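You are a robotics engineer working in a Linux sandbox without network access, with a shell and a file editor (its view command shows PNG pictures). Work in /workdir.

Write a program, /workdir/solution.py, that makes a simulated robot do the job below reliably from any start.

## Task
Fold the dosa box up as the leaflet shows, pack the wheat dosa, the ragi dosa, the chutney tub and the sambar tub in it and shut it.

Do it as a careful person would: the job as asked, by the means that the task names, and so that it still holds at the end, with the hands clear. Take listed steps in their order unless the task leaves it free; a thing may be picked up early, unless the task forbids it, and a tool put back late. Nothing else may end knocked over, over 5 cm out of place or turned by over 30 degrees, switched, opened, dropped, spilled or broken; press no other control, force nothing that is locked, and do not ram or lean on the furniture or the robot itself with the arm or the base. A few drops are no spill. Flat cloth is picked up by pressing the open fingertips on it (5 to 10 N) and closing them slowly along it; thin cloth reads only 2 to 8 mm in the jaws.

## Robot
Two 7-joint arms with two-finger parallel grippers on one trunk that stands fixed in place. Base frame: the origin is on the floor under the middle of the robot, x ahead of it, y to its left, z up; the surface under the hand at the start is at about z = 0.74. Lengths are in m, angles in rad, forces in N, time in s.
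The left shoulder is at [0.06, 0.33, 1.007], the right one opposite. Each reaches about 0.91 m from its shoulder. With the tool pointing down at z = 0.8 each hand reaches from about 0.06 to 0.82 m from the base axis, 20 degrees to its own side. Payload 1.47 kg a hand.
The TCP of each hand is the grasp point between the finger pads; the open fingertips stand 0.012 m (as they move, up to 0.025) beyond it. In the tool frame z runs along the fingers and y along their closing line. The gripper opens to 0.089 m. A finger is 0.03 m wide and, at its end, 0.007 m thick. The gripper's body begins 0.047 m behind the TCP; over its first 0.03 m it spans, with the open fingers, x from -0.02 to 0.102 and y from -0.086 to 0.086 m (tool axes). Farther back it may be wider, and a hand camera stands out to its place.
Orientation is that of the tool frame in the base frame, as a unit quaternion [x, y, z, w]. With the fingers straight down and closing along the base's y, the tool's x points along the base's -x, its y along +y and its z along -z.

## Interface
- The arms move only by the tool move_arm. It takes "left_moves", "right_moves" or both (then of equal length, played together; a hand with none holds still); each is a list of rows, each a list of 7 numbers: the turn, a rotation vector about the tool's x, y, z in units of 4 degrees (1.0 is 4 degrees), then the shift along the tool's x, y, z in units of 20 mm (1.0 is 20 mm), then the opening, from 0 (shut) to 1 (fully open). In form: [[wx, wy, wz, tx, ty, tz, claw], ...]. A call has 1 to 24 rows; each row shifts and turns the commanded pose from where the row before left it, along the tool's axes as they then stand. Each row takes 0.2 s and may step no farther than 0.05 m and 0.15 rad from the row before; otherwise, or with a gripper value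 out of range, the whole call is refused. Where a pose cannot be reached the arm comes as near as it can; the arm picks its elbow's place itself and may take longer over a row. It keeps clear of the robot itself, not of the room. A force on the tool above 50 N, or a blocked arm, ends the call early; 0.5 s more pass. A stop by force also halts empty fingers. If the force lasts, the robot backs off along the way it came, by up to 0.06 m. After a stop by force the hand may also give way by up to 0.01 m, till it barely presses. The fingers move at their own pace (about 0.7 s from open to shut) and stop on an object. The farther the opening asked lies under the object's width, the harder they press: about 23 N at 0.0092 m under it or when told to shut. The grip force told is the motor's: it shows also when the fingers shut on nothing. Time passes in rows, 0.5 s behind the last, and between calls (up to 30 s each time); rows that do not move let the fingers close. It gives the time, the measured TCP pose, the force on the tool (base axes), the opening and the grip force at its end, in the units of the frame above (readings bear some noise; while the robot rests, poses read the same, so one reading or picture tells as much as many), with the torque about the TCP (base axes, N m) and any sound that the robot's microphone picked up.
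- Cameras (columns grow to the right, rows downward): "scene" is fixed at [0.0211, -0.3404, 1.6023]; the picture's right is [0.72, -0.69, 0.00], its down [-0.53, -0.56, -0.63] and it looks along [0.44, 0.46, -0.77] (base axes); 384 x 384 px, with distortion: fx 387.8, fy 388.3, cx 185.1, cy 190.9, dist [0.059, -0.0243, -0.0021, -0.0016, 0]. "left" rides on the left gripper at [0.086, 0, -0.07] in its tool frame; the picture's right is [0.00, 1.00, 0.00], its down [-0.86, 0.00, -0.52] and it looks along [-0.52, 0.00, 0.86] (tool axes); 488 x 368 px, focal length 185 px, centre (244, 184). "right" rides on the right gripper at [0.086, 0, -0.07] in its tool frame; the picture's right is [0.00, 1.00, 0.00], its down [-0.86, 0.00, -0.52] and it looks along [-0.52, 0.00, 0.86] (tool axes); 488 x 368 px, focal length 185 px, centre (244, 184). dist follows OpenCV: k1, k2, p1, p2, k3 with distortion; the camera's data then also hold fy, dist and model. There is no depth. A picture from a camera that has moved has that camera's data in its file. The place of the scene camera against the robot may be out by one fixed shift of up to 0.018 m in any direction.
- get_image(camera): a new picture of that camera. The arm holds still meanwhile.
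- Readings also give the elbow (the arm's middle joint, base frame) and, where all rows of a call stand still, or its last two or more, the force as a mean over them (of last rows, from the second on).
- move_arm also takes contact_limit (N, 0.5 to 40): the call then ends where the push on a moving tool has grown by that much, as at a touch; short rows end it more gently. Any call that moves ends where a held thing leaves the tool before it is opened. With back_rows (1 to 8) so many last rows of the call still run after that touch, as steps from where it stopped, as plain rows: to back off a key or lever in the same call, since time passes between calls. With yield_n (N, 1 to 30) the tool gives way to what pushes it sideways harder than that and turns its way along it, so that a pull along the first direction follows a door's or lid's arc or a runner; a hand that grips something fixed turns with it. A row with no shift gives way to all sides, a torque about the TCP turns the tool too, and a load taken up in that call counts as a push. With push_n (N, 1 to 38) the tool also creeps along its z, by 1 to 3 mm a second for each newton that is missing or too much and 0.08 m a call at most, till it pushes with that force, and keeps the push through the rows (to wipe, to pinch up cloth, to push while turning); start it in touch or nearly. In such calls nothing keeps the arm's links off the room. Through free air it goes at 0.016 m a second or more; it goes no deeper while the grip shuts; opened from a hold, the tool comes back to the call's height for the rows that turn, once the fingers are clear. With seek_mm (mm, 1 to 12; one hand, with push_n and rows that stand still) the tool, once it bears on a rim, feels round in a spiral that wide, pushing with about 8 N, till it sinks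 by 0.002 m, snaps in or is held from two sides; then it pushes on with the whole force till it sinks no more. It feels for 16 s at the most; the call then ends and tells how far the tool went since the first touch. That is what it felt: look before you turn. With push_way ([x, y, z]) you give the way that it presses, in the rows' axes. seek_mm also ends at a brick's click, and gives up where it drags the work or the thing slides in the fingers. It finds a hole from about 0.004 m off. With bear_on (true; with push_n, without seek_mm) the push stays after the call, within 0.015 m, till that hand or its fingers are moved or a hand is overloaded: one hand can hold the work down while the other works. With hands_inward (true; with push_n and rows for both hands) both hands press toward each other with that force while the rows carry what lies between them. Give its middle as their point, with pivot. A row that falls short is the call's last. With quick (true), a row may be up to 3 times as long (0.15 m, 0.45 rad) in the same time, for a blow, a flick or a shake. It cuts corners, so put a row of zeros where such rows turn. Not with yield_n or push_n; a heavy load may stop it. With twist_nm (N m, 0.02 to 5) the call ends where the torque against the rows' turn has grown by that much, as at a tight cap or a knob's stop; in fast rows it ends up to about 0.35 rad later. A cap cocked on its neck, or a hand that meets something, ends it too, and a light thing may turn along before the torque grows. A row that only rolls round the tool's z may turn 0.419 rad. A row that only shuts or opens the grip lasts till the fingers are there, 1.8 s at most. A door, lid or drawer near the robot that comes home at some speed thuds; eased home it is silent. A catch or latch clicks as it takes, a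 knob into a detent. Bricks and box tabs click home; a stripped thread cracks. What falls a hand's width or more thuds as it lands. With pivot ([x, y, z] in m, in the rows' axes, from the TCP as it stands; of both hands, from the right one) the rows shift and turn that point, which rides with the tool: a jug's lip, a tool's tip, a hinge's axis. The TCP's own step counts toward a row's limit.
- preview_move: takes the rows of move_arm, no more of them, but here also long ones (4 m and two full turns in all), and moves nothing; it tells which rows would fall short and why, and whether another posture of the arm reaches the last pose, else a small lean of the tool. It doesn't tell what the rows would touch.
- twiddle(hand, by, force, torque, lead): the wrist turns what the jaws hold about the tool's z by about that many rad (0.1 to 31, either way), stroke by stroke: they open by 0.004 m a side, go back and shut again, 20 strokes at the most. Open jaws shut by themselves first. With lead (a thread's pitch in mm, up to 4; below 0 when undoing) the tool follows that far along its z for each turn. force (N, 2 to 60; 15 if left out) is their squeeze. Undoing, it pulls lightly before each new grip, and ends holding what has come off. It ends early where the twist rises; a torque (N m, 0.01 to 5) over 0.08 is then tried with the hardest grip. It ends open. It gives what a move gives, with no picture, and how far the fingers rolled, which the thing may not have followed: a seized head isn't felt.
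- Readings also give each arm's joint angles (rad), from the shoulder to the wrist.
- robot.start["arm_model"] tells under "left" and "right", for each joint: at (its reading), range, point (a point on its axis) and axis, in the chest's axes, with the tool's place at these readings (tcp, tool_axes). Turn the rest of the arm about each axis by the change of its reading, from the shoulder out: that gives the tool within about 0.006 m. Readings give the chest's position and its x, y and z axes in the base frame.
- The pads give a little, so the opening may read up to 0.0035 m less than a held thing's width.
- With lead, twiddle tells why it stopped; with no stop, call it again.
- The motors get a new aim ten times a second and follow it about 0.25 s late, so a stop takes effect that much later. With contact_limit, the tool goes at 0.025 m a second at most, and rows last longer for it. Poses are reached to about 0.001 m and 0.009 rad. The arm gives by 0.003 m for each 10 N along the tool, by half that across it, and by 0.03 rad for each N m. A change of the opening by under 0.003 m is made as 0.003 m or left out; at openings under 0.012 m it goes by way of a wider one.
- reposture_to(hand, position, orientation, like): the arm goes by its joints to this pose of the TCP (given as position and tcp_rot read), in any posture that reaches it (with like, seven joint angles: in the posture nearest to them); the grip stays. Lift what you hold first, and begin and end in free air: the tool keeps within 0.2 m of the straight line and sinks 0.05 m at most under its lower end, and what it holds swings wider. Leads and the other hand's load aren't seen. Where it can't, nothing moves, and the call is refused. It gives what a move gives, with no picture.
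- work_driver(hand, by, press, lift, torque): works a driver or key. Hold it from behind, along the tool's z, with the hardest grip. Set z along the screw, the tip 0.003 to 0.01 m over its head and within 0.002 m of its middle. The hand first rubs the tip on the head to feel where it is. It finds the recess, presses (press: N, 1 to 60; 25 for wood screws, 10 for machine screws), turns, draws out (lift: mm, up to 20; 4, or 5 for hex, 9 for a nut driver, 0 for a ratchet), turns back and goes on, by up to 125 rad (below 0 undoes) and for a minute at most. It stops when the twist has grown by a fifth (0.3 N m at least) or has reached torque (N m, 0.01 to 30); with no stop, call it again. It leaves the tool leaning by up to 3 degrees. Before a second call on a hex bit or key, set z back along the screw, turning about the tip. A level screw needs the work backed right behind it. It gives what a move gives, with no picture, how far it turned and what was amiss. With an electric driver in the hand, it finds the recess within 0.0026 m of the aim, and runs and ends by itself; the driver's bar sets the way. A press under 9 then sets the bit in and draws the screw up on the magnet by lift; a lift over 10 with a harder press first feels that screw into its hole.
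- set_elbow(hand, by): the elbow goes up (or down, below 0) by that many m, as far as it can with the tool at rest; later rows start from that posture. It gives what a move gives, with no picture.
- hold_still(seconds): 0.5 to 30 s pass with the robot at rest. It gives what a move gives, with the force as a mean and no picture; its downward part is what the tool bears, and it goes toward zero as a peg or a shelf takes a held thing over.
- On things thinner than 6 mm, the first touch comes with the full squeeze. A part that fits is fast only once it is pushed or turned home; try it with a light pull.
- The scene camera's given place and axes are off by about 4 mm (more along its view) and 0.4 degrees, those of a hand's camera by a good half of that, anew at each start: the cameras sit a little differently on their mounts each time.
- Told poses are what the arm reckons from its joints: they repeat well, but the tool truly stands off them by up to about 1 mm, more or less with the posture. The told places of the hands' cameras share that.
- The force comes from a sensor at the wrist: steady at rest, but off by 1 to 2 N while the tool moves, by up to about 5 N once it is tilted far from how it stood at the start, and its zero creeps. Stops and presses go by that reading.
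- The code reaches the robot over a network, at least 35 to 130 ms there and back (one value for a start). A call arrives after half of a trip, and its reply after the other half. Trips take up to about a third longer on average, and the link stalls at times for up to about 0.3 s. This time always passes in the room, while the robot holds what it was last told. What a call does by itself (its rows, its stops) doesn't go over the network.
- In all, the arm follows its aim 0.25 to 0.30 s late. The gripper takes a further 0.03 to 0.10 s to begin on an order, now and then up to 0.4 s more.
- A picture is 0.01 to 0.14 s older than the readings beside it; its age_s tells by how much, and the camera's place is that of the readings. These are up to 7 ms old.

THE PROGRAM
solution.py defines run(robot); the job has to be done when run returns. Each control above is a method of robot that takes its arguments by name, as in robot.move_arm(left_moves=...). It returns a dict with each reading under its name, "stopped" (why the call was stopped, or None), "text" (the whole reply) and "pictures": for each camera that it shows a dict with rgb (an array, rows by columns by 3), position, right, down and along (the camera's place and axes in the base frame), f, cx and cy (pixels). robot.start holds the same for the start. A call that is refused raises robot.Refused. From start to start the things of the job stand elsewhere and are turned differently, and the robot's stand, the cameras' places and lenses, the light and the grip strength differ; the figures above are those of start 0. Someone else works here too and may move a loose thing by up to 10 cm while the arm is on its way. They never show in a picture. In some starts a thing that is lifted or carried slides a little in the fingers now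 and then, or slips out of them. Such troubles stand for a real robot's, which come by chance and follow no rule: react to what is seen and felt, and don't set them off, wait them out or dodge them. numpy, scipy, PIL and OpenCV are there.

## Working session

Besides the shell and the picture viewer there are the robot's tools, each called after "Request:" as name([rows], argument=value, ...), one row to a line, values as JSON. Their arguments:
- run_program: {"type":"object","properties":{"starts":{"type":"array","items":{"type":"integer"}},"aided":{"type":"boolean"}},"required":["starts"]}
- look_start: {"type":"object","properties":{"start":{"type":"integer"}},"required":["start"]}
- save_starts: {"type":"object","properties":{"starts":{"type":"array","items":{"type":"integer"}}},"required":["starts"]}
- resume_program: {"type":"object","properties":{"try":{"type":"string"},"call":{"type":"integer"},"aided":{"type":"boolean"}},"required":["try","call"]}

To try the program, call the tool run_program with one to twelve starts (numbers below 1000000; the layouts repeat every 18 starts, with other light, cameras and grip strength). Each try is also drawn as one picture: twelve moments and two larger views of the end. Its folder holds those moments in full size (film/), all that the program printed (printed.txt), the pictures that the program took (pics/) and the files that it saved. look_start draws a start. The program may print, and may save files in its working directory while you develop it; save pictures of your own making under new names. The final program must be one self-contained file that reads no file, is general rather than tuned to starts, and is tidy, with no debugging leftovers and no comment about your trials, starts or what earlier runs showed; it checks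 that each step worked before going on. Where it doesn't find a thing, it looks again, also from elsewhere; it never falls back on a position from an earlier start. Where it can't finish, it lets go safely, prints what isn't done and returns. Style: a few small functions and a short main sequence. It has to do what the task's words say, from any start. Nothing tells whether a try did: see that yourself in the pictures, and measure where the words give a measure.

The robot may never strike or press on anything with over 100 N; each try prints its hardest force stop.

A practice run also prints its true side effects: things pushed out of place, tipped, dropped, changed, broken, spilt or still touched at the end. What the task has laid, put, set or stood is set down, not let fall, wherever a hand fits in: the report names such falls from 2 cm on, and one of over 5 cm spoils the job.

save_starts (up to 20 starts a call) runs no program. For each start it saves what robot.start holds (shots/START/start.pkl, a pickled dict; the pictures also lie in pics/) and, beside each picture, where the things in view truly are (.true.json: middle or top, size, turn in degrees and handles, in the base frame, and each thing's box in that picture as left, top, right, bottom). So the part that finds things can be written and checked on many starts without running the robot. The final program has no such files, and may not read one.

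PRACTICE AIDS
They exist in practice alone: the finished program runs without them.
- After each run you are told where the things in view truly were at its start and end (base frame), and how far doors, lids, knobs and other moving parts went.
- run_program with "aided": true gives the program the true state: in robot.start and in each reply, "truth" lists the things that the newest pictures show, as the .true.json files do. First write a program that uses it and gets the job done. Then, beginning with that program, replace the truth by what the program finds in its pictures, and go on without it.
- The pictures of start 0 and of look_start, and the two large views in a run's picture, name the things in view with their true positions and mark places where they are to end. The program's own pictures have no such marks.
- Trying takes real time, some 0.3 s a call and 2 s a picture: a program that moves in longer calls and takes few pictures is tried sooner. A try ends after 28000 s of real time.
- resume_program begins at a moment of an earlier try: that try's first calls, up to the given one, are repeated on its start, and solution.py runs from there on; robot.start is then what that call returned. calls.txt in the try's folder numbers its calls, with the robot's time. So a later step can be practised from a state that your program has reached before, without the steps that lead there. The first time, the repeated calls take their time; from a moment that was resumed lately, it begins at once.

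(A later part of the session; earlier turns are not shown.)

Request:
run_program(starts=[0,2,3,6], aided=true)

```text
start 0: the program ran to its end; ended at 262 s after 123 calls; force stops 0; side effects: dosa box is still touched; picture: runs/047_start0/film.png
truly, at the start (base frame, m): dosa box middle [0.447, 0.21, 0.741], turned -105.0 degrees; wheat dosa middle [0.412, -0.051, 0.765], turned -161.0 degrees; dosa box inside top [0.448, 0.209, 0.743], turned -105.0 degrees; ragi dosa middle [0.431, -0.118, 0.765], turned -166.0 degrees; chutney tub middle [0.501, -0.195, 0.767], turned -164.0 degrees; sambar tub middle [0.414, -0.221, 0.767], turned -164.0 degrees; dosa box left back ear middle [0.586, 0.302, 0.741], turned to 0.0 degrees (shut 90.0, open 0.0); dosa box back wall middle [0.554, 0.181, 0.741], turned to -0.0 degrees (shut 90.0, open 0.0); dosa box left lid wing middle [0.688, 0.264, 0.741], turned to 0.0 degrees (shut 90.0, open 0.0); dosa box lid middle [0.656, 0.154, 0.741], turned to 0.0 degrees (shut 90.0, open 0.0); dosa box left side middle [0.479, 0.331, 0.741], turned to 0.0 degrees (shut 90.0, open 0.0); parts board middle [0.438, -0.141, 0.745], turned -164.0 degrees; dosa box right back ear middle [0.521, 0.06, 0.741], turned to 0.0 degrees (shut 90.0, open 0.0); dosa box lid flap middle [0.753, 0.127, 0.741], turned to 0.0 degrees (shut 90.0, open 0.0); dosa box right lid wing middle [0.629, 0.041, 0.741], turned to 0.0 degrees (shut 90.0, open 0.0); dosa box right side middle [0.414, 0.088, 0.741], turned to 0.0 degrees (shut 90.0, open 0.0)
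truly, at the end (base frame, m): dosa box middle [0.516, 0.153, 0.741], turned -124.0 degrees; wheat dosa middle [0.412, -0.051, 0.765], turned -161.0 degrees; dosa box inside top [0.517, 0.152, 0.743], turned -124.0 degrees; ragi dosa middle [0.431, -0.118, 0.765], turned -166.0 degrees; chutney tub middle [0.501, -0.195, 0.767], turned -164.0 degrees; sambar tub middle [0.414, -0.221, 0.767], turned -164.0 degrees; dosa box left side middle [0.573, 0.239, 0.766], turned to 85.3 degrees (shut 90.0, open 0.0); dosa box right front ear middle [0.402, 0.138, 0.769], turned to 83.2 degrees (shut 90.0, open 0.0); dosa box left back ear middle [0.631, 0.169, 0.768], turned to 82.2 degrees (shut 90.0, open 0.0); dosa box left front ear middle [0.484, 0.264, 0.768], turned to 82.2 degrees (shut 90.0, open 0.0); dosa box front wall middle [0.423, 0.215, 0.742], turned to 0.0 degrees (shut 90.0, open 0.0); dosa box wall top middle [0.401, 0.23, 0.742], turned to 0.0 degrees (shut 90.0, open 0.0); dosa box back wall middle [0.608, 0.092, 0.741], turned to 0.0 degrees (shut 90.0, open 0.0); dosa box inner wall middle [0.378, 0.245, 0.742], turned to 0.0 degrees (shut 90.0, open 0.0); dosa box right side middle [0.458, 0.066, 0.765], turned to 82.7 degrees (shut 90.0, open 0.0); dosa box right back ear middle [0.547, 0.002, 0.765], turned to -9.2 degrees (shut 90.0, open 0.0)
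truly, parts that move: dosa box left back ear turns from 90 (shut) to 0 (open) degrees: 0 at the start, -25.1 to 143.1 on the way, 82.2 at the end; dosa box back wall turns from 90 (shut) to 0 (open) degrees: -0 at the start, -0 to -0 on the way, 0 at the end; dosa box left lid wing turns from 90 (shut) to 0 (open) degrees: 0 at the start, 0 to 0 on the way, 0 at the end; dosa box lid turns from 90 (shut) to 0 (open) degrees: 0 at the start, 0 to 0 on the way, -0 at the end; dosa box left side turns from 90 (shut) to 0 (open) degrees: 0 at the start, 0 to 145.2 on the way, 85.3 at the end; dosa box right back ear turns from 90 (shut) to 0 (open) degrees: 0 at the start, -23.1 to 0 on the way, -9.2 at the end; dosa box lid flap turns from 90 (shut) to 0 (open) degrees: 0 at the start, 0 to 0 on the way, 0 at the end; dosa box right lid wing turns from 90 (shut) to 0 (open) degrees: 0 at the start, 0 to 0 on the way, 0 at the end
-1.3  0.8 32.2] w 0.0 g 16.8
  #94 t199 track[13] (0.517 0.156 -33.8) err [0.3 0.1 0. ] ls 84/85 lfe -11/-10 lbe -10/-10 rs 84/84 rfe -9/-9 rbe -9/-9
      #95 l [-106.7  141.2   34.5] [0.2 0.  0.7] w 0.0 g 18.8
      #96 l [-64.1  65.2  35.3] [-0.3 -1.4  0.4] w 0.0 g 18.8
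      #98 l [-112.1   86.3  100. ] [-0.1 -0.3  0. ] w 0.0 g 18.3
      #99 l [106.6 142.4  36. ] [ 0.  -0.6  0.7] w 0.0 g 18.5
      #100 l [64.5 65.9 35. ] [ 0.2 -0.6  0.1] w 0.0 g 18.4
      #102 l [112.3  86.9  99.5] [-0.2 -0.5 -0.1] w 0.0 g 18.6
      #103 l [ -0.3 127.1  60. ] [-0.2  0.1  0.5] w 0.0 g 18.9
      #104 l [  0.3 117.1  59.4] [0.2 0.4 1. ] w 0.0 g 17.1
      #105 l [  0.5 142.3  99.6] [ 0.2 -0.3 -0.2] w 0.0 g 18.8
      #106 l [ -0.3 141.7 160.3] [-0.1 -0.4  0.3] w 0.0 g 19.0
      #107 r [  4.3 -55.5  64.1] [ 0.4 -0.3  0.2] w 0.0 g 18.6
      #108 r [  4.5 -55.7 159.8] [ 0.3 -0.1  0.3] w 0.0 g 19.1
  #110 t234 track[14] (0.515 0.153 -33.7) err [0.2 0.5 0.1] ls 86/85 lfe 83/82 lbe 85/82 rs 84/84 rfe -9/-9 rbe -9/-9
   !! track the box is not where it was
  #113 t241 track[15] (0.515 0.153 -33.8) err [0. 0. 0.] ls 85/85 lfe 82/82 lbe 82/82 rs 84/84 rfe -9/-9 rbe -9/-9
 > Ears right: right -45 aid ((0, 0.045), 0)  (#113)
      #114 l [ 6.2 44.7 32.5] [-0.4 -0.1  0.2] w 0.0 g 18.5
      #115 l [ 5.1 44.  29.3] [-7.5 -1.3 37. ] w 0.0 g 16.9
      #116 l [ 4.9 43.9 29.2] [-0.9  0.4 31.7] w 0.0 g 17.4
   !! track the box is not where it was
  #117 t246 track[16] (0.515 0.153 -33.8) err [-0.8 -0.6  0. ] ls 85/85 lfe 82/82 lbe 82/82 rs 84/84 rfe -9/-9 rbe -9/-9
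      #118 r [-103.9 -138.4   34.5] [ 0.6 -0.2 -0.4] w 0.0 g 18.7
      #119 r [-65.7 -66.7  33.8] [-0.2  0.2 -0.2] w 0.0 g 19.3
   #121 right hand out of reach, approached as far as the arm can: row 9 (row 9: the arm would meet the other arm; short by 0.008 m and 0.0 rad)
      #121 r [-118.8  -67.9   90.9] [ 0.4 -0.3 -0.3] w 0.0 g 19.1
Trying again: the right hand was held up: a row fell short
   #122 right hand out of reach, approached as far as the arm can: row 1 (row 1: the arm would meet the other arm; short by 0.034 m and 0.0 rad)
      #122 r [-118.6  -67.9   90.5] [ 0.5 -0.2 -0.4] w 0.0 g 18.3
STOPPED: the right hand was held up: a row fell short
   #123 right hand out of reach, approached as far as the arm can: row 1 (row 1: the arm would meet the other arm; short by 0.035 m and 0.0 rad)
      #123 r [-118.7  -67.9   90.5] [ 0.6 -0.3 -0.4] w 0.0 g 18.8
let_go failed the right hand was held up: a row fell short

start 2: the program ran to its end; ended at 458 s after 250 calls; force stops 0; side effects: none; picture: runs/047_start2/film.png
truly, at the start (base frame, m): dosa box middle [0.449, 0.196, 0.741], turned -123.0 degrees; wheat dosa middle [0.581, -0.2, 0.765], turned 70.0 degrees; dosa box inside top [0.45, 0.196, 0.743], turned -123.0 degrees; ragi dosa middle [0.517, -0.173, 0.765], turned 65.0 degrees; chutney tub middle [0.413, -0.179, 0.767], turned 67.0 degrees; sambar tub middle [0.447, -0.096, 0.767], turned 67.0 degrees; parts board middle [0.495, -0.164, 0.745], turned 67.0 degrees; dosa box right side middle [0.381, 0.091, 0.741], turned to 0.0 degrees (shut 90.0, open 0.0); dosa box front wall middle [0.356, 0.257, 0.741], turned to -0.0 degrees (shut 90.0, open 0.0); dosa box back wall middle [0.542, 0.136, 0.741], turned to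 -0.0 degrees (shut 90.0, open 0.0); dosa box wall top middle [0.333, 0.271, 0.741], turned to -0.0 degrees (shut 90.0, open 0.0); dosa box right back ear middle [0.474, 0.031, 0.741], turned to 0.0 degrees (shut 90.0, open 0.0); dosa box right front ear middle [0.286, 0.152, 0.741], turned to -0.0 degrees (shut 90.0, open 0.0); dosa box left side middle [0.517, 0.302, 0.741], turned to 0.0 degrees (shut 90.0, open 0.0); dosa box inner wall middle [0.31, 0.286, 0.741], turned to -0.0 degrees (shut 90.0, open 0.0); dosa box left back ear middle [0.61, 0.242, 0.741], turned to 0.0 degrees (shut 90.0, open 0.0)
truly, at the end (base frame, m): dosa box middle [0.499, 0.175, 0.741], turned -124.0 degrees; dosa box inside top [0.5, 0.175, 0.743], turned -124.0 degrees; dosa box inner wall middle [0.401, 0.241, 0.789], turned to 47.2 degrees (shut 90.0, open 0.0); dosa box wall top middle [0.39, 0.248, 0.766], turned to 51.2 degrees (shut 90.0, open 0.0); dosa box right back ear middle [0.527, 0.065, 0.767], turned to 87.3 degrees (shut 90.0, open 0.0); dosa box left front ear middle [0.467, 0.286, 0.768], turned to 81.2 degrees (shut 90.0, open 0.0); dosa box front wall middle [0.408, 0.235, 0.752], turned to 26.4 degrees (shut 90.0, open 0.0); dosa box right side middle [0.441, 0.089, 0.766], turned to 85.5 degrees (shut 90.0, open 0.0); dosa box right front ear middle [0.385, 0.162, 0.768], turned to 82.4 degrees (shut 90.0, open 0.0); dosa box back wall middle [0.591, 0.114, 0.742], turned to 0.0 degrees (shut 90.0, open 0.0); dosa box left back ear middle [0.613, 0.191, 0.767], turned to 83.0 degrees (shut 90.0, open 0.0); dosa box left side middle [0.556, 0.262, 0.766], turned to 85.5 degrees (shut 90.0, open 0.0); dosa box lid middle [0.679, 0.056, 0.742], turned to -0.0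 degrees (shut 90.0, open 0.0); dosa box right lid wing middle [0.617, -0.042, 0.742], turned to 0.0 degrees (shut 90.0, open 0.0); dosa box left lid wing middle [0.745, 0.15, 0.742], turned to 0.0 degrees (shut 90.0, open 0.0); dosa box lid flap middle [0.763, 0.0, 0.741], turned to 0.0 degrees (shut 90.0, open 0.0)
truly, parts that move: dosa box right side turns from 90 (shut) to 0 (open) degrees: 0 at the start, 0 to 145.6 on the way, 85.5 at the end; dosa box front wall turns from 90 (shut) to 0 (open) degrees: -0 at the start, -0 to 90.3 on the way, 26.4 at the end; dosa box back wall turns from 90 (shut) to 0 (open) degrees: -0 at the start, -0.1 to -0 on the way, 0 at the end; dosa box wall top turns from 90 (shut) to 0 (open) degrees: -0 at the start, -0 to 98.3 on the way, 51.2 at the end; dosa box right back ear turns from 90 (shut) to 0 (open) degrees: 0 at the start, -26.2 to 151.6 on the way, 87.3 at the end; dosa box right front ear turns from 90 (shut) to 0 (open) degrees: -0 at the start, -26.3 to 143.2 on the way, 82.4 at the end; dosa box left side turns from 90 (shut) to 0 (open) degrees: 0 at the start, 0 to 145.8 on the way, 85.5 at the end; dosa box inner wall turns from 90 (shut) to 0 (open) degrees: -0 at the start, -0 to 93.5 on the way, 47.2 at the end
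0.4  1. ] w 40.0 g 0.0
      #216 l [-82.5  -0.   80.1] [ 0.3 -0.5  0.1] w 0.0 g 22.0
      #217 l [-82.9  -0.9  56.3] [0.6 0.2 0.7] w 0.0 g 23.2
      #218 l [-82.4   0.   32.4] [0.5 0.5 1.5] w 0.0 g 22.5
      #219 l [-82.8  -0.4  26.1] [-9.3 -2.4 27.4] w 0.0 g 21.8
      #220 l [-83.   -0.6 149.1] [ 0.8 -0.3  0.3] w 0.0 g 22.6
      #221 r [ 39.7 -46.1  61.3] [-0.6 -0.2 -0.5] w 0.0 g 22.2
      #222 r [ 40.3 -46.2 159.3] [-0.3 -0.1 -0.1] w 0.0 g 22.6
  #224 t416 track[28] (0.500 0.179 -33.5) err [-1.2 -0.4  0.5] fw 29/27 wt 60/51 iw 38/47 ls 87/86 lfe 82/81 lbe 82/83 rs 87/86 rfe 85/82 rbe 87/87
   !! track the box is not where it was
  #226 t418 track[29] (0.501 0.179 -34.0) err [0. 0. 0.] fw 27/27 wt 51/51 iw 47/47 ls 86/86 lfe 81/81 lbe 83/83 rs 86/86 rfe 82/82 rbe 87/87
 > Roll : left -90 aid ((0.035, -0.035), 315)  (#226)
      #227 r [ 39.4 -38.8  32.9] [-0.2 -0.2 -0.4] w 0.0 g 22.2
      #228 r [ 39.5 -40.8  29.6] [-2.7 -0.  32.3] w 0.0 g 22.6
      #229 r [ 39.4 -40.9  29.6] [-0.9  0.7 32.6] w 0.0 g 22.2
      #230 r [ 39.5 -40.8  29.6] [-0.3 -0.4 33.1] w 0.0 g 22.3
  #231 t426 track[30] (0.501 0.178 -33.6) err [-0.1 -0.7  0.4] fw 27/27 wt 51/51 iw 48/47 ls 87/86 lfe 81/81 lbe 84/83 rs 88/86 rfe 83/82 rbe 87/87
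      #232 l [-178.8   -0.8   86.8] [0.4 0.  0.6] w 0.0 g 23.1
      #233 l [-60.   -1.2  75.6] [ 0.4 -0.3  0.4] w 0.0 g 22.7
      #234 l [-73.7  -0.7  34.6] [ 0.6 -0.3  1.1] w 28.7 g 0.0
      #235 l [-76.9  -1.2  34.8] [ 0.5 -0.2  0.5] w 22.0 g 0.0
      #236 l [-78.3  -0.7  35.7] [ 0.9 -0.   0.4] w 0.0 g 23.0
      #237 l [-80.5  -1.   35.4] [0.6 0.3 1.4] w 0.0 g 22.3
      #238 l [-82.8  -1.   35.8] [ 0.9 -0.2  1.3] w 0.0 g 22.0
      #239 l [-82.8  -1.1  35.4] [0.9 0.3 1.1] w 40.0 g 0.0
      #240 l [-83.4  -1.2  79.9] [ 0.4 -0.2  0.2] w 0.0 g 22.3
      #241 l [-82.8  -1.6  56.1] [ 0.6 -0.4  0.7] w 0.0 g 22.7
      #242 l [-83.2  -0.9  32.1] [ 0.7 -0.5  1.5] w 0.0 g 22.8
      #243 l [-82.9  -1.3  26. ] [-9.2 -2.2 26.8] w 0.0 g 22.3
      #244 l [-83.6  -0.9 149.3] [0.4 0.1 0.6] w 0.0 g 23.2
      #245 r [ 40.2 -46.1  62.5] [-0.3 -0.2 -0.5] w 0.0 g 22.7
      #246 r [ 39.8 -46.  157.2] [-0.2 -0.5 -0.5] w 0.0 g 22.6
  #248 t455 track[31] (0.499 0.176 -33.3) err [-0.9  0.6  0.7] fw 49/26 wt 55/51 iw 29/47 ls 87/86 lfe 81/81 lbe 83/83 rs 87/86 rfe 83/82 rbe 88/87
STOPPED: the card does not stay as it is folded
      #249 l [-84.    3.5 160. ] [ 0.9 -0.4  0.9] w 0.0 g 22.3
      #250 r [ 39.3 -41.6 160.5] [-0.4 -0.3 -0.6] w 0.0 g 22.1

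start 3: the program ran to its end; ended at 456 s after 248 calls; force stops 0; side effects: none; picture: runs/047_start3/film.png
truly, at the start (base frame, m): dosa box middle [0.475, 0.211, 0.741], turned -91.0 degrees; wheat dosa middle [0.352, -0.209, 0.765], turned -15.0 degrees; dosa box inside top [0.476, 0.211, 0.743], turned -91.0 degrees; ragi dosa middle [0.374, -0.143, 0.765], turned -20.0 degrees; chutney tub middle [0.359, -0.039, 0.767], turned -18.0 degrees; sambar tub middle [0.445, -0.067, 0.767], turned -18.0 degrees; dosa box right side middle [0.473, 0.085, 0.741], turned to 0.0 degrees (shut 90.0, open 0.0); dosa box front wall middle [0.364, 0.212, 0.741], turned to -0.0 degrees (shut 90.0, open 0.0); dosa box right front ear middle [0.361, 0.086, 0.741], turned to -0.0 degrees (shut 90.0, open 0.0); parts board middle [0.381, -0.12, 0.745], turned -18.0 degrees; dosa box wall top middle [0.337, 0.212, 0.741], turned to -0.0 degrees (shut 90.0, open 0.0); dosa box inner wall middle [0.31, 0.212, 0.741], turned to -0.0 degrees (shut 90.0, open 0.0); dosa box back wall middle [0.585, 0.209, 0.741], turned to -0.0 degrees (shut 90.0, open 0.0); dosa box right back ear middle [0.583, 0.084, 0.741], turned to 0.0 degrees (shut 90.0, open 0.0); dosa box left side middle [0.476, 0.336, 0.741], turned to 0.0 degrees (shut 90.0, open 0.0); dosa box left front ear middle [0.364, 0.337, 0.741], turned to -0.0 degrees (shut 90.0, open 0.0)
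truly, at the end (base frame, m): dosa box middle [0.494, 0.195, 0.742], turned -122.0 degrees; wheat dosa middle [0.352, -0.209, 0.765], turned -15.0 degrees; dosa box inside top [0.495, 0.194, 0.743], turned -122.0 degrees; ragi dosa middle [0.374, -0.143, 0.765], turned -20.0 degrees; chutney tub middle [0.359, -0.039, 0.767], turned -18.0 degrees; sambar tub middle [0.445, -0.067, 0.767], turned -18.0 degrees; dosa box inner wall middle [0.394, 0.257, 0.79], turned to 44.3 degrees (shut 90.0, open 0.0); dosa box wall top middle [0.383, 0.264, 0.767], turned to 51.9 degrees (shut 90.0, open 0.0); dosa box right back ear middle [0.525, 0.085, 0.767], turned to 86.7 degrees (shut 90.0, open 0.0); dosa box front wall middle [0.402, 0.252, 0.752], turned to 27.0 degrees (shut 90.0, open 0.0); dosa box left front ear middle [0.459, 0.304, 0.768], turned to 82.0 degrees (shut 90.0, open 0.0); dosa box right side middle [0.438, 0.107, 0.766], turned to 85.8 degrees (shut 90.0, open 0.0); dosa box right front ear middle [0.381, 0.178, 0.768], turned to 84.3 degrees (shut 90.0, open 0.0); dosa box back wall middle [0.587, 0.136, 0.741], turned to -0.0 degrees (shut 90.0, open 0.0); dosa box left back ear middle [0.609, 0.213, 0.768], turned to 80.6 degrees (shut 90.0, open 0.0); dosa box left side middle [0.549, 0.282, 0.766], turned to 85.3 degrees (shut 90.0, open 0.0)
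truly, parts that move: dosa box right side turns from 90 (shut) to 0 (open) degrees: 0 at the start, 0 to 146.1 on the way, 85.8 at the end; dosa box front wall turns from 90 (shut) to 0 (open) degrees: -0 at the start, -0 to 90.4 on the way, 27 at the end; dosa box right front ear turns from 90 (shut) to 0 (open) degrees: -0 at the start, -27.7 to 146.3 on the way, 84.3 at the end; dosa box wall top turns from 90 (shut) to 0 (open) degrees: -0 at the start, -0 to 98 on the way, 51.9 at the end; dosa box inner wall turns from 90 (shut) to 0 (open) degrees: -0 at the start, -0 to 92.3 on the way, 44.3 at the end; dosa box back wall turns from 90 (shut) to 0 (open) degrees: -0 at the start, -0 to -0 on the way, -0 at the end; dosa box right back ear turns from 90 (shut) to 0 (open) degrees: 0 at the start, -27.6 to 151.1 on the way, 86.7 at the end; dosa box left side turns from 90 (shut) to 0 (open) degrees: 0 at the start, 0 to 145.5 on the way, 85.3 at the end
l [-82.5   0.2  36. ] [ 0.9 -0.1 -0.3] w 0.0 g 21.6
      #214 l [-82.8  -0.5  36.5] [0.7 0.1 0.4] w 39.9 g 0.0
      #215 l [-82.3  -0.5  80.5] [ 0.2  0.  -0.2] w 0.0 g 22.7
      #216 l [-82.5   0.3  56.6] [ 0.3  0.1 -0.1] w 0.0 g 22.4
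      #217 l [-82.6  -0.3  33.2] [0.4 0.7 1.2] w 0.0 g 22.1
      #218 l [-82.6  -0.3  26.2] [-9.7 -2.3 27.2] w 0.0 g 22.0
      #219 l [-83.6  -0.1 149.5] [ 0.1 -0.1 -0.9] w 0.0 g 23.0
      #220 r [ 39.3 -46.1  61.4] [ 0.3 -0.1 -0.1] w 0.0 g 22.8
      #221 r [ 40.1 -45.9 160.2] [ 0.2 -0.3  0.5] w 0.0 g 22.5
  #223 t419 track[28] (0.495 0.198 -32.2) err [-1.6  0.6 -0.2] fw 30/28 wt 59/52 iw 37/44 ls 87/85 lfe 84/82 lbe 79/81 rs 86/86 rfe 85/84 rbe 86/87
  #225 t421 track[29] (0.495 0.198 -32.5) err [-1.   0.7 -0.5] fw 28/28 wt 53/52 iw 46/44 ls 87/85 lfe 83/82 lbe 81/81 rs 88/86 rfe 85/84 rbe 87/87
 > Roll : left 90 aid ((0.035, -0.035), 315)  (#225)
      #226 r [ 39.7 -39.7  32.5] [ 0.5 -0.5  0.3] w 0.0 g 22.8
      #227 r [ 39.2 -41.6  29.7] [-1.6  0.7 31.4] w 0.0 g 21.9
      #228 r [ 39.1 -41.7  29.7] [-0.1 -0.3 32.8] w 0.0 g 22.3
  #229 t426 track[30] (0.495 0.198 -32.3) err [-0.9  0.4 -0.3] fw 28/28 wt 52/52 iw 46/44 ls 87/85 lfe 83/82 lbe 81/81 rs 87/86 rfe 84/84 rbe 87/87
      #230 l [-178.9   -0.4   86.6] [-0.3 -0.3 -0.3] w 0.0 g 22.8
      #231 l [-59.   -1.   75.6] [ 0.3 -0.4  0. ] w 0.0 g 22.7
      #232 l [-74.   -0.3  34.6] [ 0.4 -0.   1. ] w 30.4 g 0.1
      #233 l [-76.9  -0.8  35. ] [ 0.5 -0.4 -0.2] w 22.4 g 0.0
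      #234 l [-78.7  -0.9  36.1] [ 0.4 -0.2 -0.1] w 0.0 g 20.8
      #235 l [-81.1  -0.7  35.9] [ 0.5 -0.  -0.1] w 0.0 g 20.4
      #236 l [-83.3  -0.9  35.6] [ 0.4 -0.5  0.2] w 0.0 g 20.5
      #237 l [-83.1  -0.   35.5] [0.7 0.1 0.2] w 39.9 g 0.1
      #238 l [-82.4  -0.3  80.2] [ 0.6 -0.1 -0.3] w 0.0 g 22.5
      #239 l [-83.2  -0.6  55.8] [ 0.3 -0.1 -0.4] w 0.0 g 22.7
      #240 l [-83.1  -0.5  32.6] [0.4 0.5 1.1] w 0.0 g 23.1
      #241 l [-83.2  -1.   26.5] [-9.5 -2.7 27. ] w 0.0 g 21.8
      #242 l [-84.3  -1.1 149.1] [ 0.3 -0.4 -0.8] w 0.0 g 22.9
      #243 r [ 38.9 -45.6  62.2] [ 0.4 -0.3  0.2] w 0.0 g 22.6
      #244 r [ 39.2 -46.6 158.6] [ 0.5 -0.4  0.1] w 0.0 g 22.7
  #246 t454 track[31] (0.493 0.196 -32.2) err [-1.1  0.1 -0.2] fw 29/27 wt 59/52 iw 37/44 ls 87/85 lfe 84/82 lbe 79/81 rs 86/86 rfe 86/84 rbe 86/87
STOPPED: the card does not stay as it is folded
      #247 l [-82.8   2.3 159.9] [ 0.6 -0.7 -0.6] w 0.0 g 23.0
      #248 r [ 39.9 -42.9 159.8] [ 0.4 -0.5  0.5] w 0.0 g 22.7

start 6: the program ran to its end; ended at 616 s after 342 calls; force stops 0; side effects: none; picture: runs/047_start6/film.png
truly, at the start (base frame, m): dosa box middle [0.507, 0.193, 0.741], turned -118.0 degrees; wheat dosa middle [0.641, -0.094, 0.765], turned 145.0 degrees; dosa box inside top [0.509, 0.192, 0.743], turned -118.0 degrees; ragi dosa middle [0.599, -0.15, 0.765], turned 140.0 degrees; chutney tub middle [0.577, -0.252, 0.767], turned 142.0 degrees; sambar tub middle [0.506, -0.197, 0.767], turned 142.0 degrees; dosa box back wall middle [0.605, 0.141, 0.741], turned to -0.0 degrees (shut 90.0, open 0.0); dosa box left side middle [0.566, 0.304, 0.741], turned to 0.0 degrees (shut 90.0, open 0.0); dosa box left back ear middle [0.663, 0.252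, 0.741], turned to 0.0 degrees (shut 90.0, open 0.0); dosa box front wall middle [0.409, 0.245, 0.741], turned to -0.0 degrees (shut 90.0, open 0.0); dosa box right side middle [0.448, 0.082, 0.741], turned to 0.0 degrees (shut 90.0, open 0.0); dosa box left front ear middle [0.467, 0.356, 0.741], turned to -0.0 degrees (shut 90.0, open 0.0); dosa box wall top middle [0.385, 0.258, 0.741], turned to -0.0 degrees (shut 90.0, open 0.0); dosa box right back ear middle [0.545, 0.03, 0.741], turned to 0.0 degrees (shut 90.0, open 0.0); dosa box inner wall middle [0.361, 0.271, 0.741], turned to -0.0 degrees (shut 90.0, open 0.0); dosa box lid middle [0.698, 0.091, 0.741], turned to 0.0 degrees (shut 90.0, open 0.0)
truly, at the end (base frame, m): dosa box middle [0.39, 0.24, 0.741], turned 173.0 degrees; dosa box inside top [0.39, 0.238, 0.743], turned 173.0 degrees; ragi dosa middle [0.594, -0.15, 0.765], turned 142.0 degrees; chutney tub middle [0.575, -0.253, 0.767], turned 144.0 degrees; sambar tub middle [0.502, -0.2, 0.767], turned 144.0 degrees; dosa box left side middle [0.491, 0.227, 0.766], turned to 89.4 degrees (shut 90.0, open 0.0); dosa box left back ear middle [0.454, 0.145, 0.766], turned to 83.8 degrees (shut 90.0, open 0.0); dosa box left front ear middle [0.473, 0.314, 0.766], turned to 89.6 degrees (shut 90.0, open 0.0); dosa box wall top middle [0.401, 0.323, 0.79], turned to 86.3 degrees (shut 90.0, open 0.0); dosa box inner wall middle [0.4, 0.319, 0.766], turned to 92.9 degrees (shut 90.0, open 0.0); dosa box front wall middle [0.401, 0.326, 0.766], turned to 89.4 degrees (shut 90.0, open 0.0); dosa box left lid wing middle [0.462, 0.036, 0.823], turned to 90.0 degrees (shut 90.0, open 0.0); dosa box back wall middle [0.377, 0.133, 0.754], turned to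 30.1 degrees (shut 90.0, open 0.0); dosa box right back ear middle [0.305, 0.164, 0.766], turned to 84.6 degrees (shut 90.0, open 0.0); dosa box lid middle [0.365, 0.042, 0.805], turned to -0.9 degrees (shut 90.0, open 0.0); dosa box right side middle [0.289, 0.253, 0.766], turned to 89.9 degrees (shut 90.0, open 0.0)
truly, parts that move: dosa box back wall turns from 90 (shut) to 0 (open) degrees: -0 at the start, -0 to 85.1 on the way, 30.1 at the end; dosa box left side turns from 90 (shut) to 0 (open) degrees: 0 at the start, 0 to 145.2 on the way, 89.4 at the end; dosa box left back ear turns from 90 (shut) to 0 (open) degrees: 0 at the start, -25.1 to 143.7 on the way, 83.8 at the end; dosa box front wall turns from 90 (shut) to 0 (open) degrees: -0 at the start, -0 to 91.2 on the way, 89.4 at the end; dosa box right side turns from 90 (shut) to 0 (open) degrees: 0 at the start, 0 to 143.9 on the way, 89.9 at the end; dosa box left front ear turns from 90 (shut) to 0 (open) degrees: -0 at the start, -25.1 to 140.6 on the way, 89.6 at the end; dosa box wall top turns from 90 (shut) to 0 (open) degrees: -0 at the start, -0 to 97.8 on the way, 86.3 at the end; dosa box right back ear turns from 90 (shut) to 0 (open) degrees: 0 at the start, -21.7 to 144.8 on the way, 84.6 at the end
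.2  0. ] w 34.9 g 0.1
  #315 t592 track[41] (0.443 0.368 -60.9) err [-1.6  1.1  0.1] fw 90/89 wt 90/86 iw 90/93 bw 30/30 l -2/-1 f 65 ls 90/89 lfe 90/90 lbe 83/83 lw 91/90 rs 90 rfe 90/90 rbe 84 rw 88
 > Slide [  0.3905   0.2385 -97.    ]: left (1, 0) aid None  (#315)
      #316 l [  0.7 101.3  43.2] [-0.1 -0.3 -0.1] w 34.9 g 0.0
      #317 l [  0.8 101.2  43.4] [ 0.2 -0.2  0.5] w 2.7 g 24.8
      #318 l [146.2 -26.3  43.8] [-0.1 -0.4  0. ] w 2.7 g 25.3
      #319 l [146.1 -26.4  43.8] [-0.2 -0.2  0.2] w 34.9 g 0.2
      #320 l [  0.2 100.8 160.3] [ 0.2 -0.4  0. ] w 34.9 g 0.1
      #321 r [513.   72.5 229.9] [ 0.2 -0.1 -0.2] w 0.0 g 20.6
   !! track the box is not where it was
  #322 t603 track[42] (0.391 0.238 -97.0) err [1.4 0.7 0. ] fw 90/89 wt 90/86 iw 90/93 bw 30/30 l -1 f 65 ls 90/89 lfe 90/90 lbe 83/84 lw 90/90 rs 90 rfe 90/90 rbe 84/85 rw 88
  #323 food[43] wheat dosa None true ([0.635, -0.094, 0.765], 147.0, 0)
Trying again: the hand cannot get at the food
      #324 l [  1.6 101.7 160. ] [ 0.1 -0.1  0.1] w 34.9 g 0.1
      #325 r [514.4  73.1 229.9] [ 0.2 -0.1 -0.1] w 0.0 g 20.5
  #326 food[44] wheat dosa None true ([0.635, -0.094, 0.765], 147.0, 0)
Trying again: the hand cannot get at the food
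      #327 l [  1.6 101.6 160. ] [ 0.2 -0.2  0.2] w 34.9 g 0.0
      #328 r [514.4  73.1 229.9] [ 0.   0.  -0.1] w 0.0 g 20.4
  #329 food[45] wheat dosa None true ([0.635, -0.094, 0.765], 147.0, 0)
Trying again: the hand cannot get at the food
      #330 l [  1.5 101.6 160. ] [ 0.2 -0.3  0. ] w 34.9 g 0.0
      #331 r [514.4  73.1 229.9] [ 0.1 -0.1 -0.3] w 0.0 g 20.8
  #332 food[46] wheat dosa None true ([0.635, -0.094, 0.765], 147.0, 0)
Trying again: the hand cannot get at the food
      #333 l [  1.5 101.6 160. ] [ 0.2 -0.2  0. ] w 34.9 g 0.0
      #334 r [514.4  73.1 229.9] [ 0.1  0.  -0.1] w 0.0 g 20.2
  #335 food[47] wheat dosa None true ([0.635, -0.094, 0.765], 147.0, 0)
Trying again: the hand cannot get at the food
      #336 l [  1.5 101.6 160. ] [ 0.1 -0.4  0. ] w 34.9 g 0.0
      #337 r [514.4  73.1 229.9] [ 0.1 -0.1 -0.1] w 0.0 g 21.1
  #338 food[48] wheat dosa None true ([0.635, -0.094, 0.765], 147.0, 0)
Trying again: the hand cannot get at the food
      #339 l [  1.5 101.5 160. ] [ 0.  -0.3  0.1] w 34.9 g 0.1
      #340 r [514.4  73.1 229.9] [0.1 0.  0. ] w 0.0 g 20.5
STOPPED: the wheat dosa does not get into the box
      #341 l [  1.5 101.5 160. ] [-0.1 -0.3  0.1] w 34.9 g 0.1
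      #342 r [514.4  73.1 229.9] [ 0.1  0.1 -0.2] w 0.0 g 20.7
```

```bash
cd /workdir; grep -v "^      #" runs/047_start6/printed.txt | cut -c1-210 | sed -n '1,75p'
```

```text
== 0 find the blank (#0 t0)
  #6 t7 survey[0] (0.504 0.193 -28.1) err [-2.6 -1.2 -0.2] 
  #16 t30 bearings[1] (0.507 0.193 -28.1) err [-0.2  0.1 -0.2] 
== 1 fold the sides up (#16 t30)
  #20 t37 track[2] (0.507 0.193 -28.0) err [ 0.4  0.  -0. ] 
 > Crease right side: right (True, -0.035) aid ((0.05, 0.04), 0)  (#20)
  #25 t44 track[3] (0.507 0.193 -28.0) err [ 0.4 -0.  -0. ] 
  #40 t72 track[4] (0.507 0.196 -29.1) err [ 0.2  0.8 -0.1] rs 84/84 rfe -9/-8 rbe -9/-8
  #46 t84 survey[5] (0.506 0.195 -29.2) err [-0.2 -0.3  0. ] rs 85/84 rfe -8/-8 rbe -10/-8
  #50 t110 track[6] (0.506 0.196 -29.2) err [-0.7  0.8  0. ] rs 84/84 rfe -8/-8 rbe -8/-8
 > Slide [  0.536    0.195  -29.2192]: left (-1, 0) aid None  (#50)
  #57 t118 track[7] (0.535 0.196 -28.9) err [-0.7  0.8  0.1] rs 85/84 rfe -9/-8 rbe -8/-8
  #61 t125 track[8] (0.536 0.196 -28.8) err [0.5 1.5 0.2] rs 84/84 rfe -8/-8 rbe -8/-8
 > Crease left side: left (True, 0) aid ((0.05, -0.04), 315)  (#61)
  #65 t130 track[9] (0.536 0.196 -28.8) err [0.7 1.  0.2] rs 84/84 rfe -8/-8 rbe -8/-8
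  #80 t159 track[10] (0.532 0.191 -28.2) err [ 0.2  0.6 -0.3] ls 86/85 lfe -10/-10 lbe -10/-10 rs 83/84 rfe -8/-8 rbe -9/-8
== 2 fold the ears in (#80 t159)
Trying again: the arms find no free way
  #87 t172 survey[11] (0.531 0.190 -28.4) err [-0.7 -1.3 -0.5] ls 84/85 lfe -10/-10 lbe -10 rs 85/84 rfe -8/-8 rbe -10/-8
  #90 t185 track[12] (0.531 0.191 -28.1) err [-0.4 -0.5 -0.2] ls 84/85 lfe -10/-10 lbe -10/-10 rs 86/84 rfe -8/-8 rbe -8/-8
 > Ears left: left 90 aid ((0, -0.045), 270)  (#90)
  #94 t190 track[13] (0.531 0.191 -28.1) err [ 0.2 -0.2 -0. ] ls 84/85 lfe -10/-10 lbe -10/-10 rs 84/84 rfe -8/-8 rbe -8/-8
  #110 t226 track[14] (0.529 0.188 -28.0) err [0.2 1.2 0.5] ls 86/85 lfe 82/81 lbe 84/83 rs 84/84 rfe -8/-8 rbe -8/-8
  #113 t232 track[15] (0.528 0.187 -28.3) err [-0.6  0.1  0.2] ls 87/85 lfe 81/81 lbe 83/83 rs 83/84 rfe -9/-8 rbe -8/-8
 > Ears right: right 0 aid ((0, 0.045), 90)  (#113)
  #117 t238 track[16] (0.528 0.187 -28.2) err [-0.5  0.   0.3] ls 85/85 lfe 82/81 lbe 83/83 rs 84/84 rfe -9/-8 rbe -8/-8
  #133 t274 track[17] (0.527 0.187 -28.0) err [ 0.5 -0.5 -0.1] ls 86/85 lfe 82/81 lbe 84/83 rs 85/85 rfe 84/82 rbe 84/83
== 3 lock the front wall (#133 t274)
  #137 t281 track[18] (0.527 0.189 -27.9) err [ 0.1  0.7 -0. ] ls 86/85 lfe 81/81 lbe 83/83 rs 85/85 rfe 82/82 rbe 83/83
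 > Crease front wall: left (True, 0) aid ((0.04, -0.04), 315)  (#137)
  #142 t288 track[19] (0.527 0.188 -28.0) err [ 0.2  0.5 -0.1] ls 87/85 lfe 81/81 lbe 83/83 rs 85/85 rfe 82/82 rbe 83/83
  #158 t315 track[20] (0.525 0.185 -27.9) err [-0.1 -0.   0.1] fw 46/45 ls 83/82 lfe 81/81 lbe 83/83 rs 82/82 rfe 82/82 rbe 84/83
  #162 t321 track[21] (0.525 0.185 -27.9) err [0.3 0.2 0.1] fw 46/45 ls 84/82 lfe 81/81 lbe 83/83 rs 83/82 rfe 82/82 rbe 83/83
 > Roll : left -90 aid ((0.035, -0.035), 315)  (#162)
  #168 t329 track[22] (0.525 0.185 -28.0) err [ 0.4  0.3 -0. ] fw 46/45 ls 84/82 lfe 81/81 lbe 83/83 rs 83/82 rfe 82/82 rbe 83/83
   #178 heard: click, click
  #183 t355 track[23] (0.523 0.182 -28.0) err [-0.6  0.1  0. ] fw 90/89 wt 90/86 iw 90/93 ls 90/89 lfe 90/90 lbe 83/82 rs 90/89 rfe 90/90 rbe 83/83
== 4 crease the back wall (#183 t355)
  #187 t363 survey[24] (0.521 0.182 -27.9) err [-1.4 -1.1  0.1] fw 90/89 wt 90/86 iw 90/93 ls 90/89 lfe 90/90 lbe 83/82 rs 90/89 rfe 90/90 rbe 84/83
  #191 t379 track[25] (0.522 0.182 -27.8) err [-1.  -0.4  0.2] fw 90/89 wt 90/86 iw 90/93 ls 90/89 lfe 90/90 lbe 82/82 rs 90/89 rfe 90/90 rbe 83/83
 > Slide [  0.4405   0.3695 -61.    ]: left (-1, 0) aid None  (#191)
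  #198 t391 track[26] (0.440 0.371 -60.7) err [-1.3  0.7  0.3] fw 90/89 wt 90/86 iw 90/93 ls 90/89 lfe 90/90 lbe 82/82 rs 90/90 rfe 90/90 rbe 83/83
  #200 t393 track[27] (0.440 0.372 -60.8) err [-1.5  0.6  0.2] fw 90/89 wt 90/86 iw 90/93 ls 90/89 lfe 90/90 lbe 83/82 rs 90/90 rfe 90/90 rbe 83/83
 > Tip : left (-1, 0) aid None  (#200)
  #212 t411 track[28] (0.440 0.370 -61.0) err [-14.5   0.2   0. ] TIP 32 fw 90/89 wt 90/86 iw 90/93 bw 32/33 ls 90/89 lfe 90/90 lbe 82/84 rs 90/90 rfe 90/90 rbe 84/85
== 5 fold the wings and the flap (#212 t411)
   !! track the box is not where it was
  #217 t420 track[29] (0.447 0.357 -61.0) err [13.2  0.7 -0.4] TIP 32/32 fw 90 wt 90/86 iw 90 bw 33/33 ls 90/89 lfe 90 lbe 84/84 rs 90/90 rfe 90 rbe 85/85
 > Crease left wing: left (False, 0) aid ((0.2275, -0.045), 315)  (#217)
   !! track the box is not where it was
  #221 t426 track[30] (0.440 0.368 -60.6) err [0. 0. 0.] TIP 32/32 fw 90 wt 90/86 iw 90 bw 33/32 ls 90/89 lfe 90 lbe 84/84 rs 90/90 rfe 90 rbe 85/85
   !! track the box is not where it was
  #236 t455 track[31] (0.440 0.368 -60.6) err [0.5 0.9 0. ] TIP 32/32 fw 90 wt 90/86 iw 90 bw 32/32 ls 90/89 lfe 90 lbe 84/83 lw 90/90 rs 90/90 rfe 90 rbe 85/85
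  #243 t470 track[32] (0.439 0.368 -60.7) err [-0.   0.2 -0.1] TIP 32/32 fw 90 wt 90/86 iw 90 bw 32/32 ls 90/89 lfe 90 lbe 83/83 lw 90/90 rs 90/90 rfe 90 rbe 85/85
 > Crease right wing: right (False, 0) aid ((0.2275, 0.045), 45)  (#243)
  #247 t475 track[33] (0.439 0.369 -60.7) err [-0.2  0.3 -0.1] TIP 33/32 fw 90 wt 90/86 iw 90 bw 33/32 ls 90/89 lfe 90 lbe 83/83 lw 90/90 rs 90/90 rfe 90 rbe 85/85
   !! track the box is not where it was
  #262 t504 track[34] (0.439 0.368 -60.6) err [0. 0. 0.] TIP 32/31 fw 90 wt 90/86 iw 90 bw 32/32 ls 90/89 lfe 90 lbe 83/83 lw 90/90 rs 90/90 rfe 90 rbe 85/85 rw 88/88
  #268 t518 track[35] (0.440 0.369 -61.0) err [-0.1  1.4 -0.3] TIP 32/31 fw 90 wt 90/86 iw 90 bw 32/32 ls 90/89 lfe 90 lbe 83/83 lw 89/90 rs 90/90 rfe 90 rbe 85/85 rw 87/88
 > Crease flap: right (False, 0) aid ((0.2, 0), 135)  (#268)
  #273 t524 track[36] (0.440 0.369 -60.9) err [-0.   0.7 -0.2] TIP 32/31 fw 90 wt 90/86 iw 90 bw 32/31 ls 90/89 lfe 90 lbe 83/83 lw 89/90 rs 90/90 rfe 90 rbe 85/85 rw 87/88
  #288 t547 track[37] (0.439 0.369 -61.0) err [-0.8  0.8 -0.3] TIP 31/31 fw 90 wt 90/86 iw 90 bw 31/31 f 63/65 ls 90/89 lfe 90 lbe 82/83 lw 90/90 rs 90/90 rfe 90 rbe 84/85 rw 89/88
  #295 t559 track[38] (0.439 0.370 -60.9) err [-13.3  -0.3   0.1] TIP 31 fw 90/89 wt 90/86 iw 90/93 bw 31/31 f 65 ls 90/89 lfe 90/90 lbe 82/83 lw 91 rs 90/90 rfe 90/90 rbe 84/85 rw 88
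 > Tip : left (-1, 0) aid None  (#295)
  #305 t573 track[39] (0.442 0.368 -61.0) err [-2.2  0.2 -0. ] fw 90/89 wt 90/86 iw 90/93 bw 32/30 l -2 f 65 ls 90/89 lfe 90/90 lbe 83 lw 92 rs 90/90 rfe 90/90 rbe 84/85 rw 89/88
== 6 pack the food (#305 t573)
  #311 t582 survey[40] (0.442 0.367 -60.8) err [-1.8 -0.1  0.2] fw 90 wt 90/86 iw 90 bw 30/30 l -0/-1 f 64/65 ls 90 lfe 90 lbe 81/83 lw 92/90 rs 90/90 rfe 90/90 rbe 85/85 rw 88/88
  #315 t592 track[41] (0.443 0.368 -60.9) err [-1.6  1.1  0.1] fw 90/89 wt 90/86 iw 90/93 bw 30/30 l -2/-1 f 65 ls 90/89 lfe 90/90 lbe 83/83 lw 91/90 rs 90 rfe 90/90 rbe 84 rw 88
 > Slide [  0.3905   0.2385 -97.    ]: left (1, 0) aid None  (#315)
   !! track the box is not where it was
  #322 t603 track[42] (0.391 0.238 -97.0) err [1.4 0.7 0. ] fw 90/89 wt 90/86 iw 90/93 bw 30/30 l -1 f 65 ls 90/89 lfe 90/90 lbe 83/84 lw 90/90 rs 90 rfe 90/90 rbe 84/85 rw 88
  #323 food[43] wheat dosa None true ([0.635, -0.094, 0.765], 147.0, 0)
Trying again: the hand cannot get at the food
  #326 food[44] wheat dosa None true ([0.635, -0.094, 0.765], 147.0, 0)
Trying again: the hand cannot get at the food
```

```bash
cd /workdir; for s in 2 3 6; do echo == $s; grep -m1 -A26 "> Roll" runs/047_start$s/printed.txt | cut -c1-170 | sed -n '6,19p'; done; sed -n '/^def run/,$p' runs/026_start0/solution.py | head -30; grep -v truth runs/027_start0/printed.txt | cut -c1-120 | head -20
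```

```text
== 2
  #161 t312 track[21] (0.510 0.190 -34.0) err [ 0.1 -0.   0. ] fw 47/45 ls 84/83 lfe 81/81 lbe 84/83 rs 85/83 rfe 82/82 rbe 87/87
      #162 l [-179.2   -0.8   86.5] [ 0.3 -0.2  0. ] w 0.0 g 21.7
      #163 l [-55.8  -0.4  81.8] [ 2.1 -0.6  6.7] w 0.0 g 21.8
      #164 l [-73.4  -0.3  39.7] [-3.9 -0.2  8.4] w 29.9 g 4.8
      #165 l [-76.2  -0.6  37.7] [-2.3 -1.3  6.5] w 24.1 g 5.3
      #166 l [-77.6  -0.8  37.8] [-1.   0.2  3.5] w 22.0 g 26.8
      #167 l [-78.6  -0.6  38. ] [3.3 0.4 2.5] w 20.9 g 22.9
      #168 l [-80.7  -0.4  38.2] [4.4 0.6 1.7] w 15.9 g 20.3
      #169 l [-80.1  -1.4  39.2] [ 3.  -0.9  0.4] w 40.3 g 1.1
      #170 l [-83.3  -0.7  81. ] [ 1.2 -0.3  1.2] w 0.0 g 19.6
      #171 l [-79.6  -0.5  73.9] [-4.2 -4.1 22.8] w 0.0 g 22.3
      #172 l [-81.5  -0.7 147.2] [0.3 0.1 0.2] w 0.0 g 19.8
      #173 r [ 39.9 -46.2  61.7] [-0.3 -0.2 -0.5] w 0.0 g 22.1
      #174 r [ 39.9 -46.9 159.5] [-0.3 -0.2 -0.5] w 0.0 g 22.2
== 3
  #161 t322 track[21] (0.503 0.207 -32.5) err [ 0.1  0.4 -0.5] fw 47/45 ls 84/83 lfe 82/82 lbe 81/81 rs 86/85 rfe 84/84 rbe 87/87
      #162 l [-178.6   -1.    86.5] [ 0.4 -0.1 -0.6] w 0.0 g 21.8
      #163 l [-55.4  -0.1  81.2] [1.7 0.3 5.4] w 0.0 g 21.8
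      #164 l [-73.2  -0.2  38.8] [-3.2 -0.8  7.3] w 30.8 g 4.2
      #165 l [-75.9  -0.2  37.1] [-4.1 -0.3  6. ] w 24.7 g 6.0
      #166 l [-78.   -0.1  37.4] [-2.4 -0.2  3. ] w 22.0 g 25.9
      #167 l [-79.8  -0.4  37.5] [-0.4  0.5  3.6] w 18.6 g 21.9
      #168 l [-80.6  -0.4  37.7] [ 3.  -0.3  2.3] w 16.7 g 16.7
      #169 l [-82.3  -0.5  36.2] [ 2.  -0.6  0.7] w 39.9 g 1.3
      #170 l [-82.4  -0.8  80.4] [0.4 0.6 1.2] w 0.0 g 21.4
      #171 l [-79.2  -0.6  74.1] [-2.9 -4.  22.9] w 0.0 g 22.2
      #172 l [-82.9  -1.3 147.7] [ 0.2  0.1 -0.7] w 0.0 g 21.5
      #173 r [ 39.4 -47.3  62. ] [ 0.7 -0.4  0.5] w 0.0 g 23.6
      #174 r [ 38.8 -48.  158.7] [ 0.4 -0.5  0.1] w 0.0 g 22.8
== 6
      #167 r [ 39.  -42.   29.3] [ 0.4  0.7 33.3] w 0.0 g 21.8
  #168 t329 track[22] (0.525 0.185 -28.0) err [ 0.4  0.3 -0. ] fw 46/45 ls 84/82 lfe 81/81 lbe 83/83 rs 83/82 rfe 82/82 rbe 83/83
      #169 l [-179.1   -0.8   86.2] [ 0.  -0.1  0.1] w 0.0 g 22.3
      #170 l [-55.5  -0.8  81.4] [1.2 0.1 6.7] w 0.0 g 22.7
      #171 l [-72.9  -0.7  38.2] [-1.2  0.3  5.5] w 30.4 g 2.3
      #172 l [-76.4  -1.   36.7] [ 0.3 -0.8  3.1] w 23.9 g 4.5
      #173 l [-78.6  -0.8  36.8] [ 1.6 -1.7  1.7] w 19.5 g 21.6
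      #174 l [-83.   -1.   36.6] [-3.5 -1.5  6.3] w 9.2 g 22.5
      #175 l [-83.2  -1.   36.6] [1.2 0.3 1.9] w 9.2 g 22.0
      #176 l [-84.   -1.1  35.2] [-0.3  0.1  0. ] w 40.3 g 0.1
      #177 l [-83.7  -0.7  80.5] [-0.1 -0.4  0. ] w 0.0 g 21.1
   #178 heard: click, click
      #178 l [-82.9  -0.9  74.8] [-9.2 -2.4 24.7] w 0.0 g 21.9
      #179 l [-83.9  -1.  147.8] [-0.3 -0.3 -0.2] w 0.0 g 20.6
def run(robot):
    A = Arms(robot)
    s, h = 'left', 'right'
    box = true_box(A, 'left')
    J = Jaws(box, (-0.0865, 0.0), 180, 90)
    P = lambda r, z, w=0, t=0: J.pose(r / 1000, z / 1000, w / 1000, t, True)
    for pts in (((92, 62), (66, 70), (40, 86), (8, 93)), ((-10, 92), (-23, 85)), ((-25, 72),), ((-26, 62),), ((-27, 52),)):
        A.go(s, *[P(*q) for q in pts], (), step=0.008); jrep(A, s, J, 'over'); A.truth(s)
    A.go(s, P(-26, 52, 42), (), step=0.003); jrep(A, s, J, 'open'); A.truth(s)
    for q in ((-27, 44, 38), (-26, 36, 33), (-22, 29, 26), (-16, 24, 19), (-11, 20, 12)):
        A.go(s, P(*q), (), (), step=0.003); jrep(A, s, J, 'down'); A.truth(s)
    A.go(s, (P(-8.5, 18, 10)[0], None, 0.004), (), ()); jrep(A, s, J, 'squeeze'); A.truth(s)
    A.go(s, (None, None, 0.04), (), (), ())
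    A.go(s, (A.cmd[s][0] + 0.1 * Z,)); A.truth(s)
#2 down out [ 2.6 23.9] in [-27.8  24.1] F r,z -1.3 5.4 grip 1.7 other [-1.7 -2.5 29.3]
#4 down out [ 1.7 15.1] in [-27.1  15.3] F r,z -4.2 1.8 grip 2.6 other [-1.9 -2.6 29.2]
#6 down out [2.1 8.2] in [-26.4   8.4] F r,z -2.2 3.6 grip 1.4 other [-1.9 -2.6 29.2]
#8 down out [1.6 7.8] in [-24.8   8. ] F r,z -4.5 0.3 grip 2.6 other [-2.  -2.6 29.3]
#10 down out [1.7 8. ] in [-23.4   8.1] F r,z -6.6 0.2 grip 5.7 other [-1.9 -2.6 29.5]
#12 squeeze out [1.5 8.1] in [-18.6   8.4] F r,z -3.8 0.3 grip 17.5 other [-2.  -2.2 29.1]
#14 squeeze out [1.9 8.9] in [-7.7  8.9] F r,z -1.5 -2.1 grip 22.1 other [-2.6 -2.7 29.8]
#16 squeeze out [2.1 8.9] in [-7.2  8.9] F r,z -6.5 -7.6 grip 21.7 other [-2.7 -2.9 29.7]
#18 squeeze out [ 3.  10.9] in [-6.6 10.9] F r,z -8.4 -10.8 grip 21.5 other [-3.7 -2.9 30.3]
```

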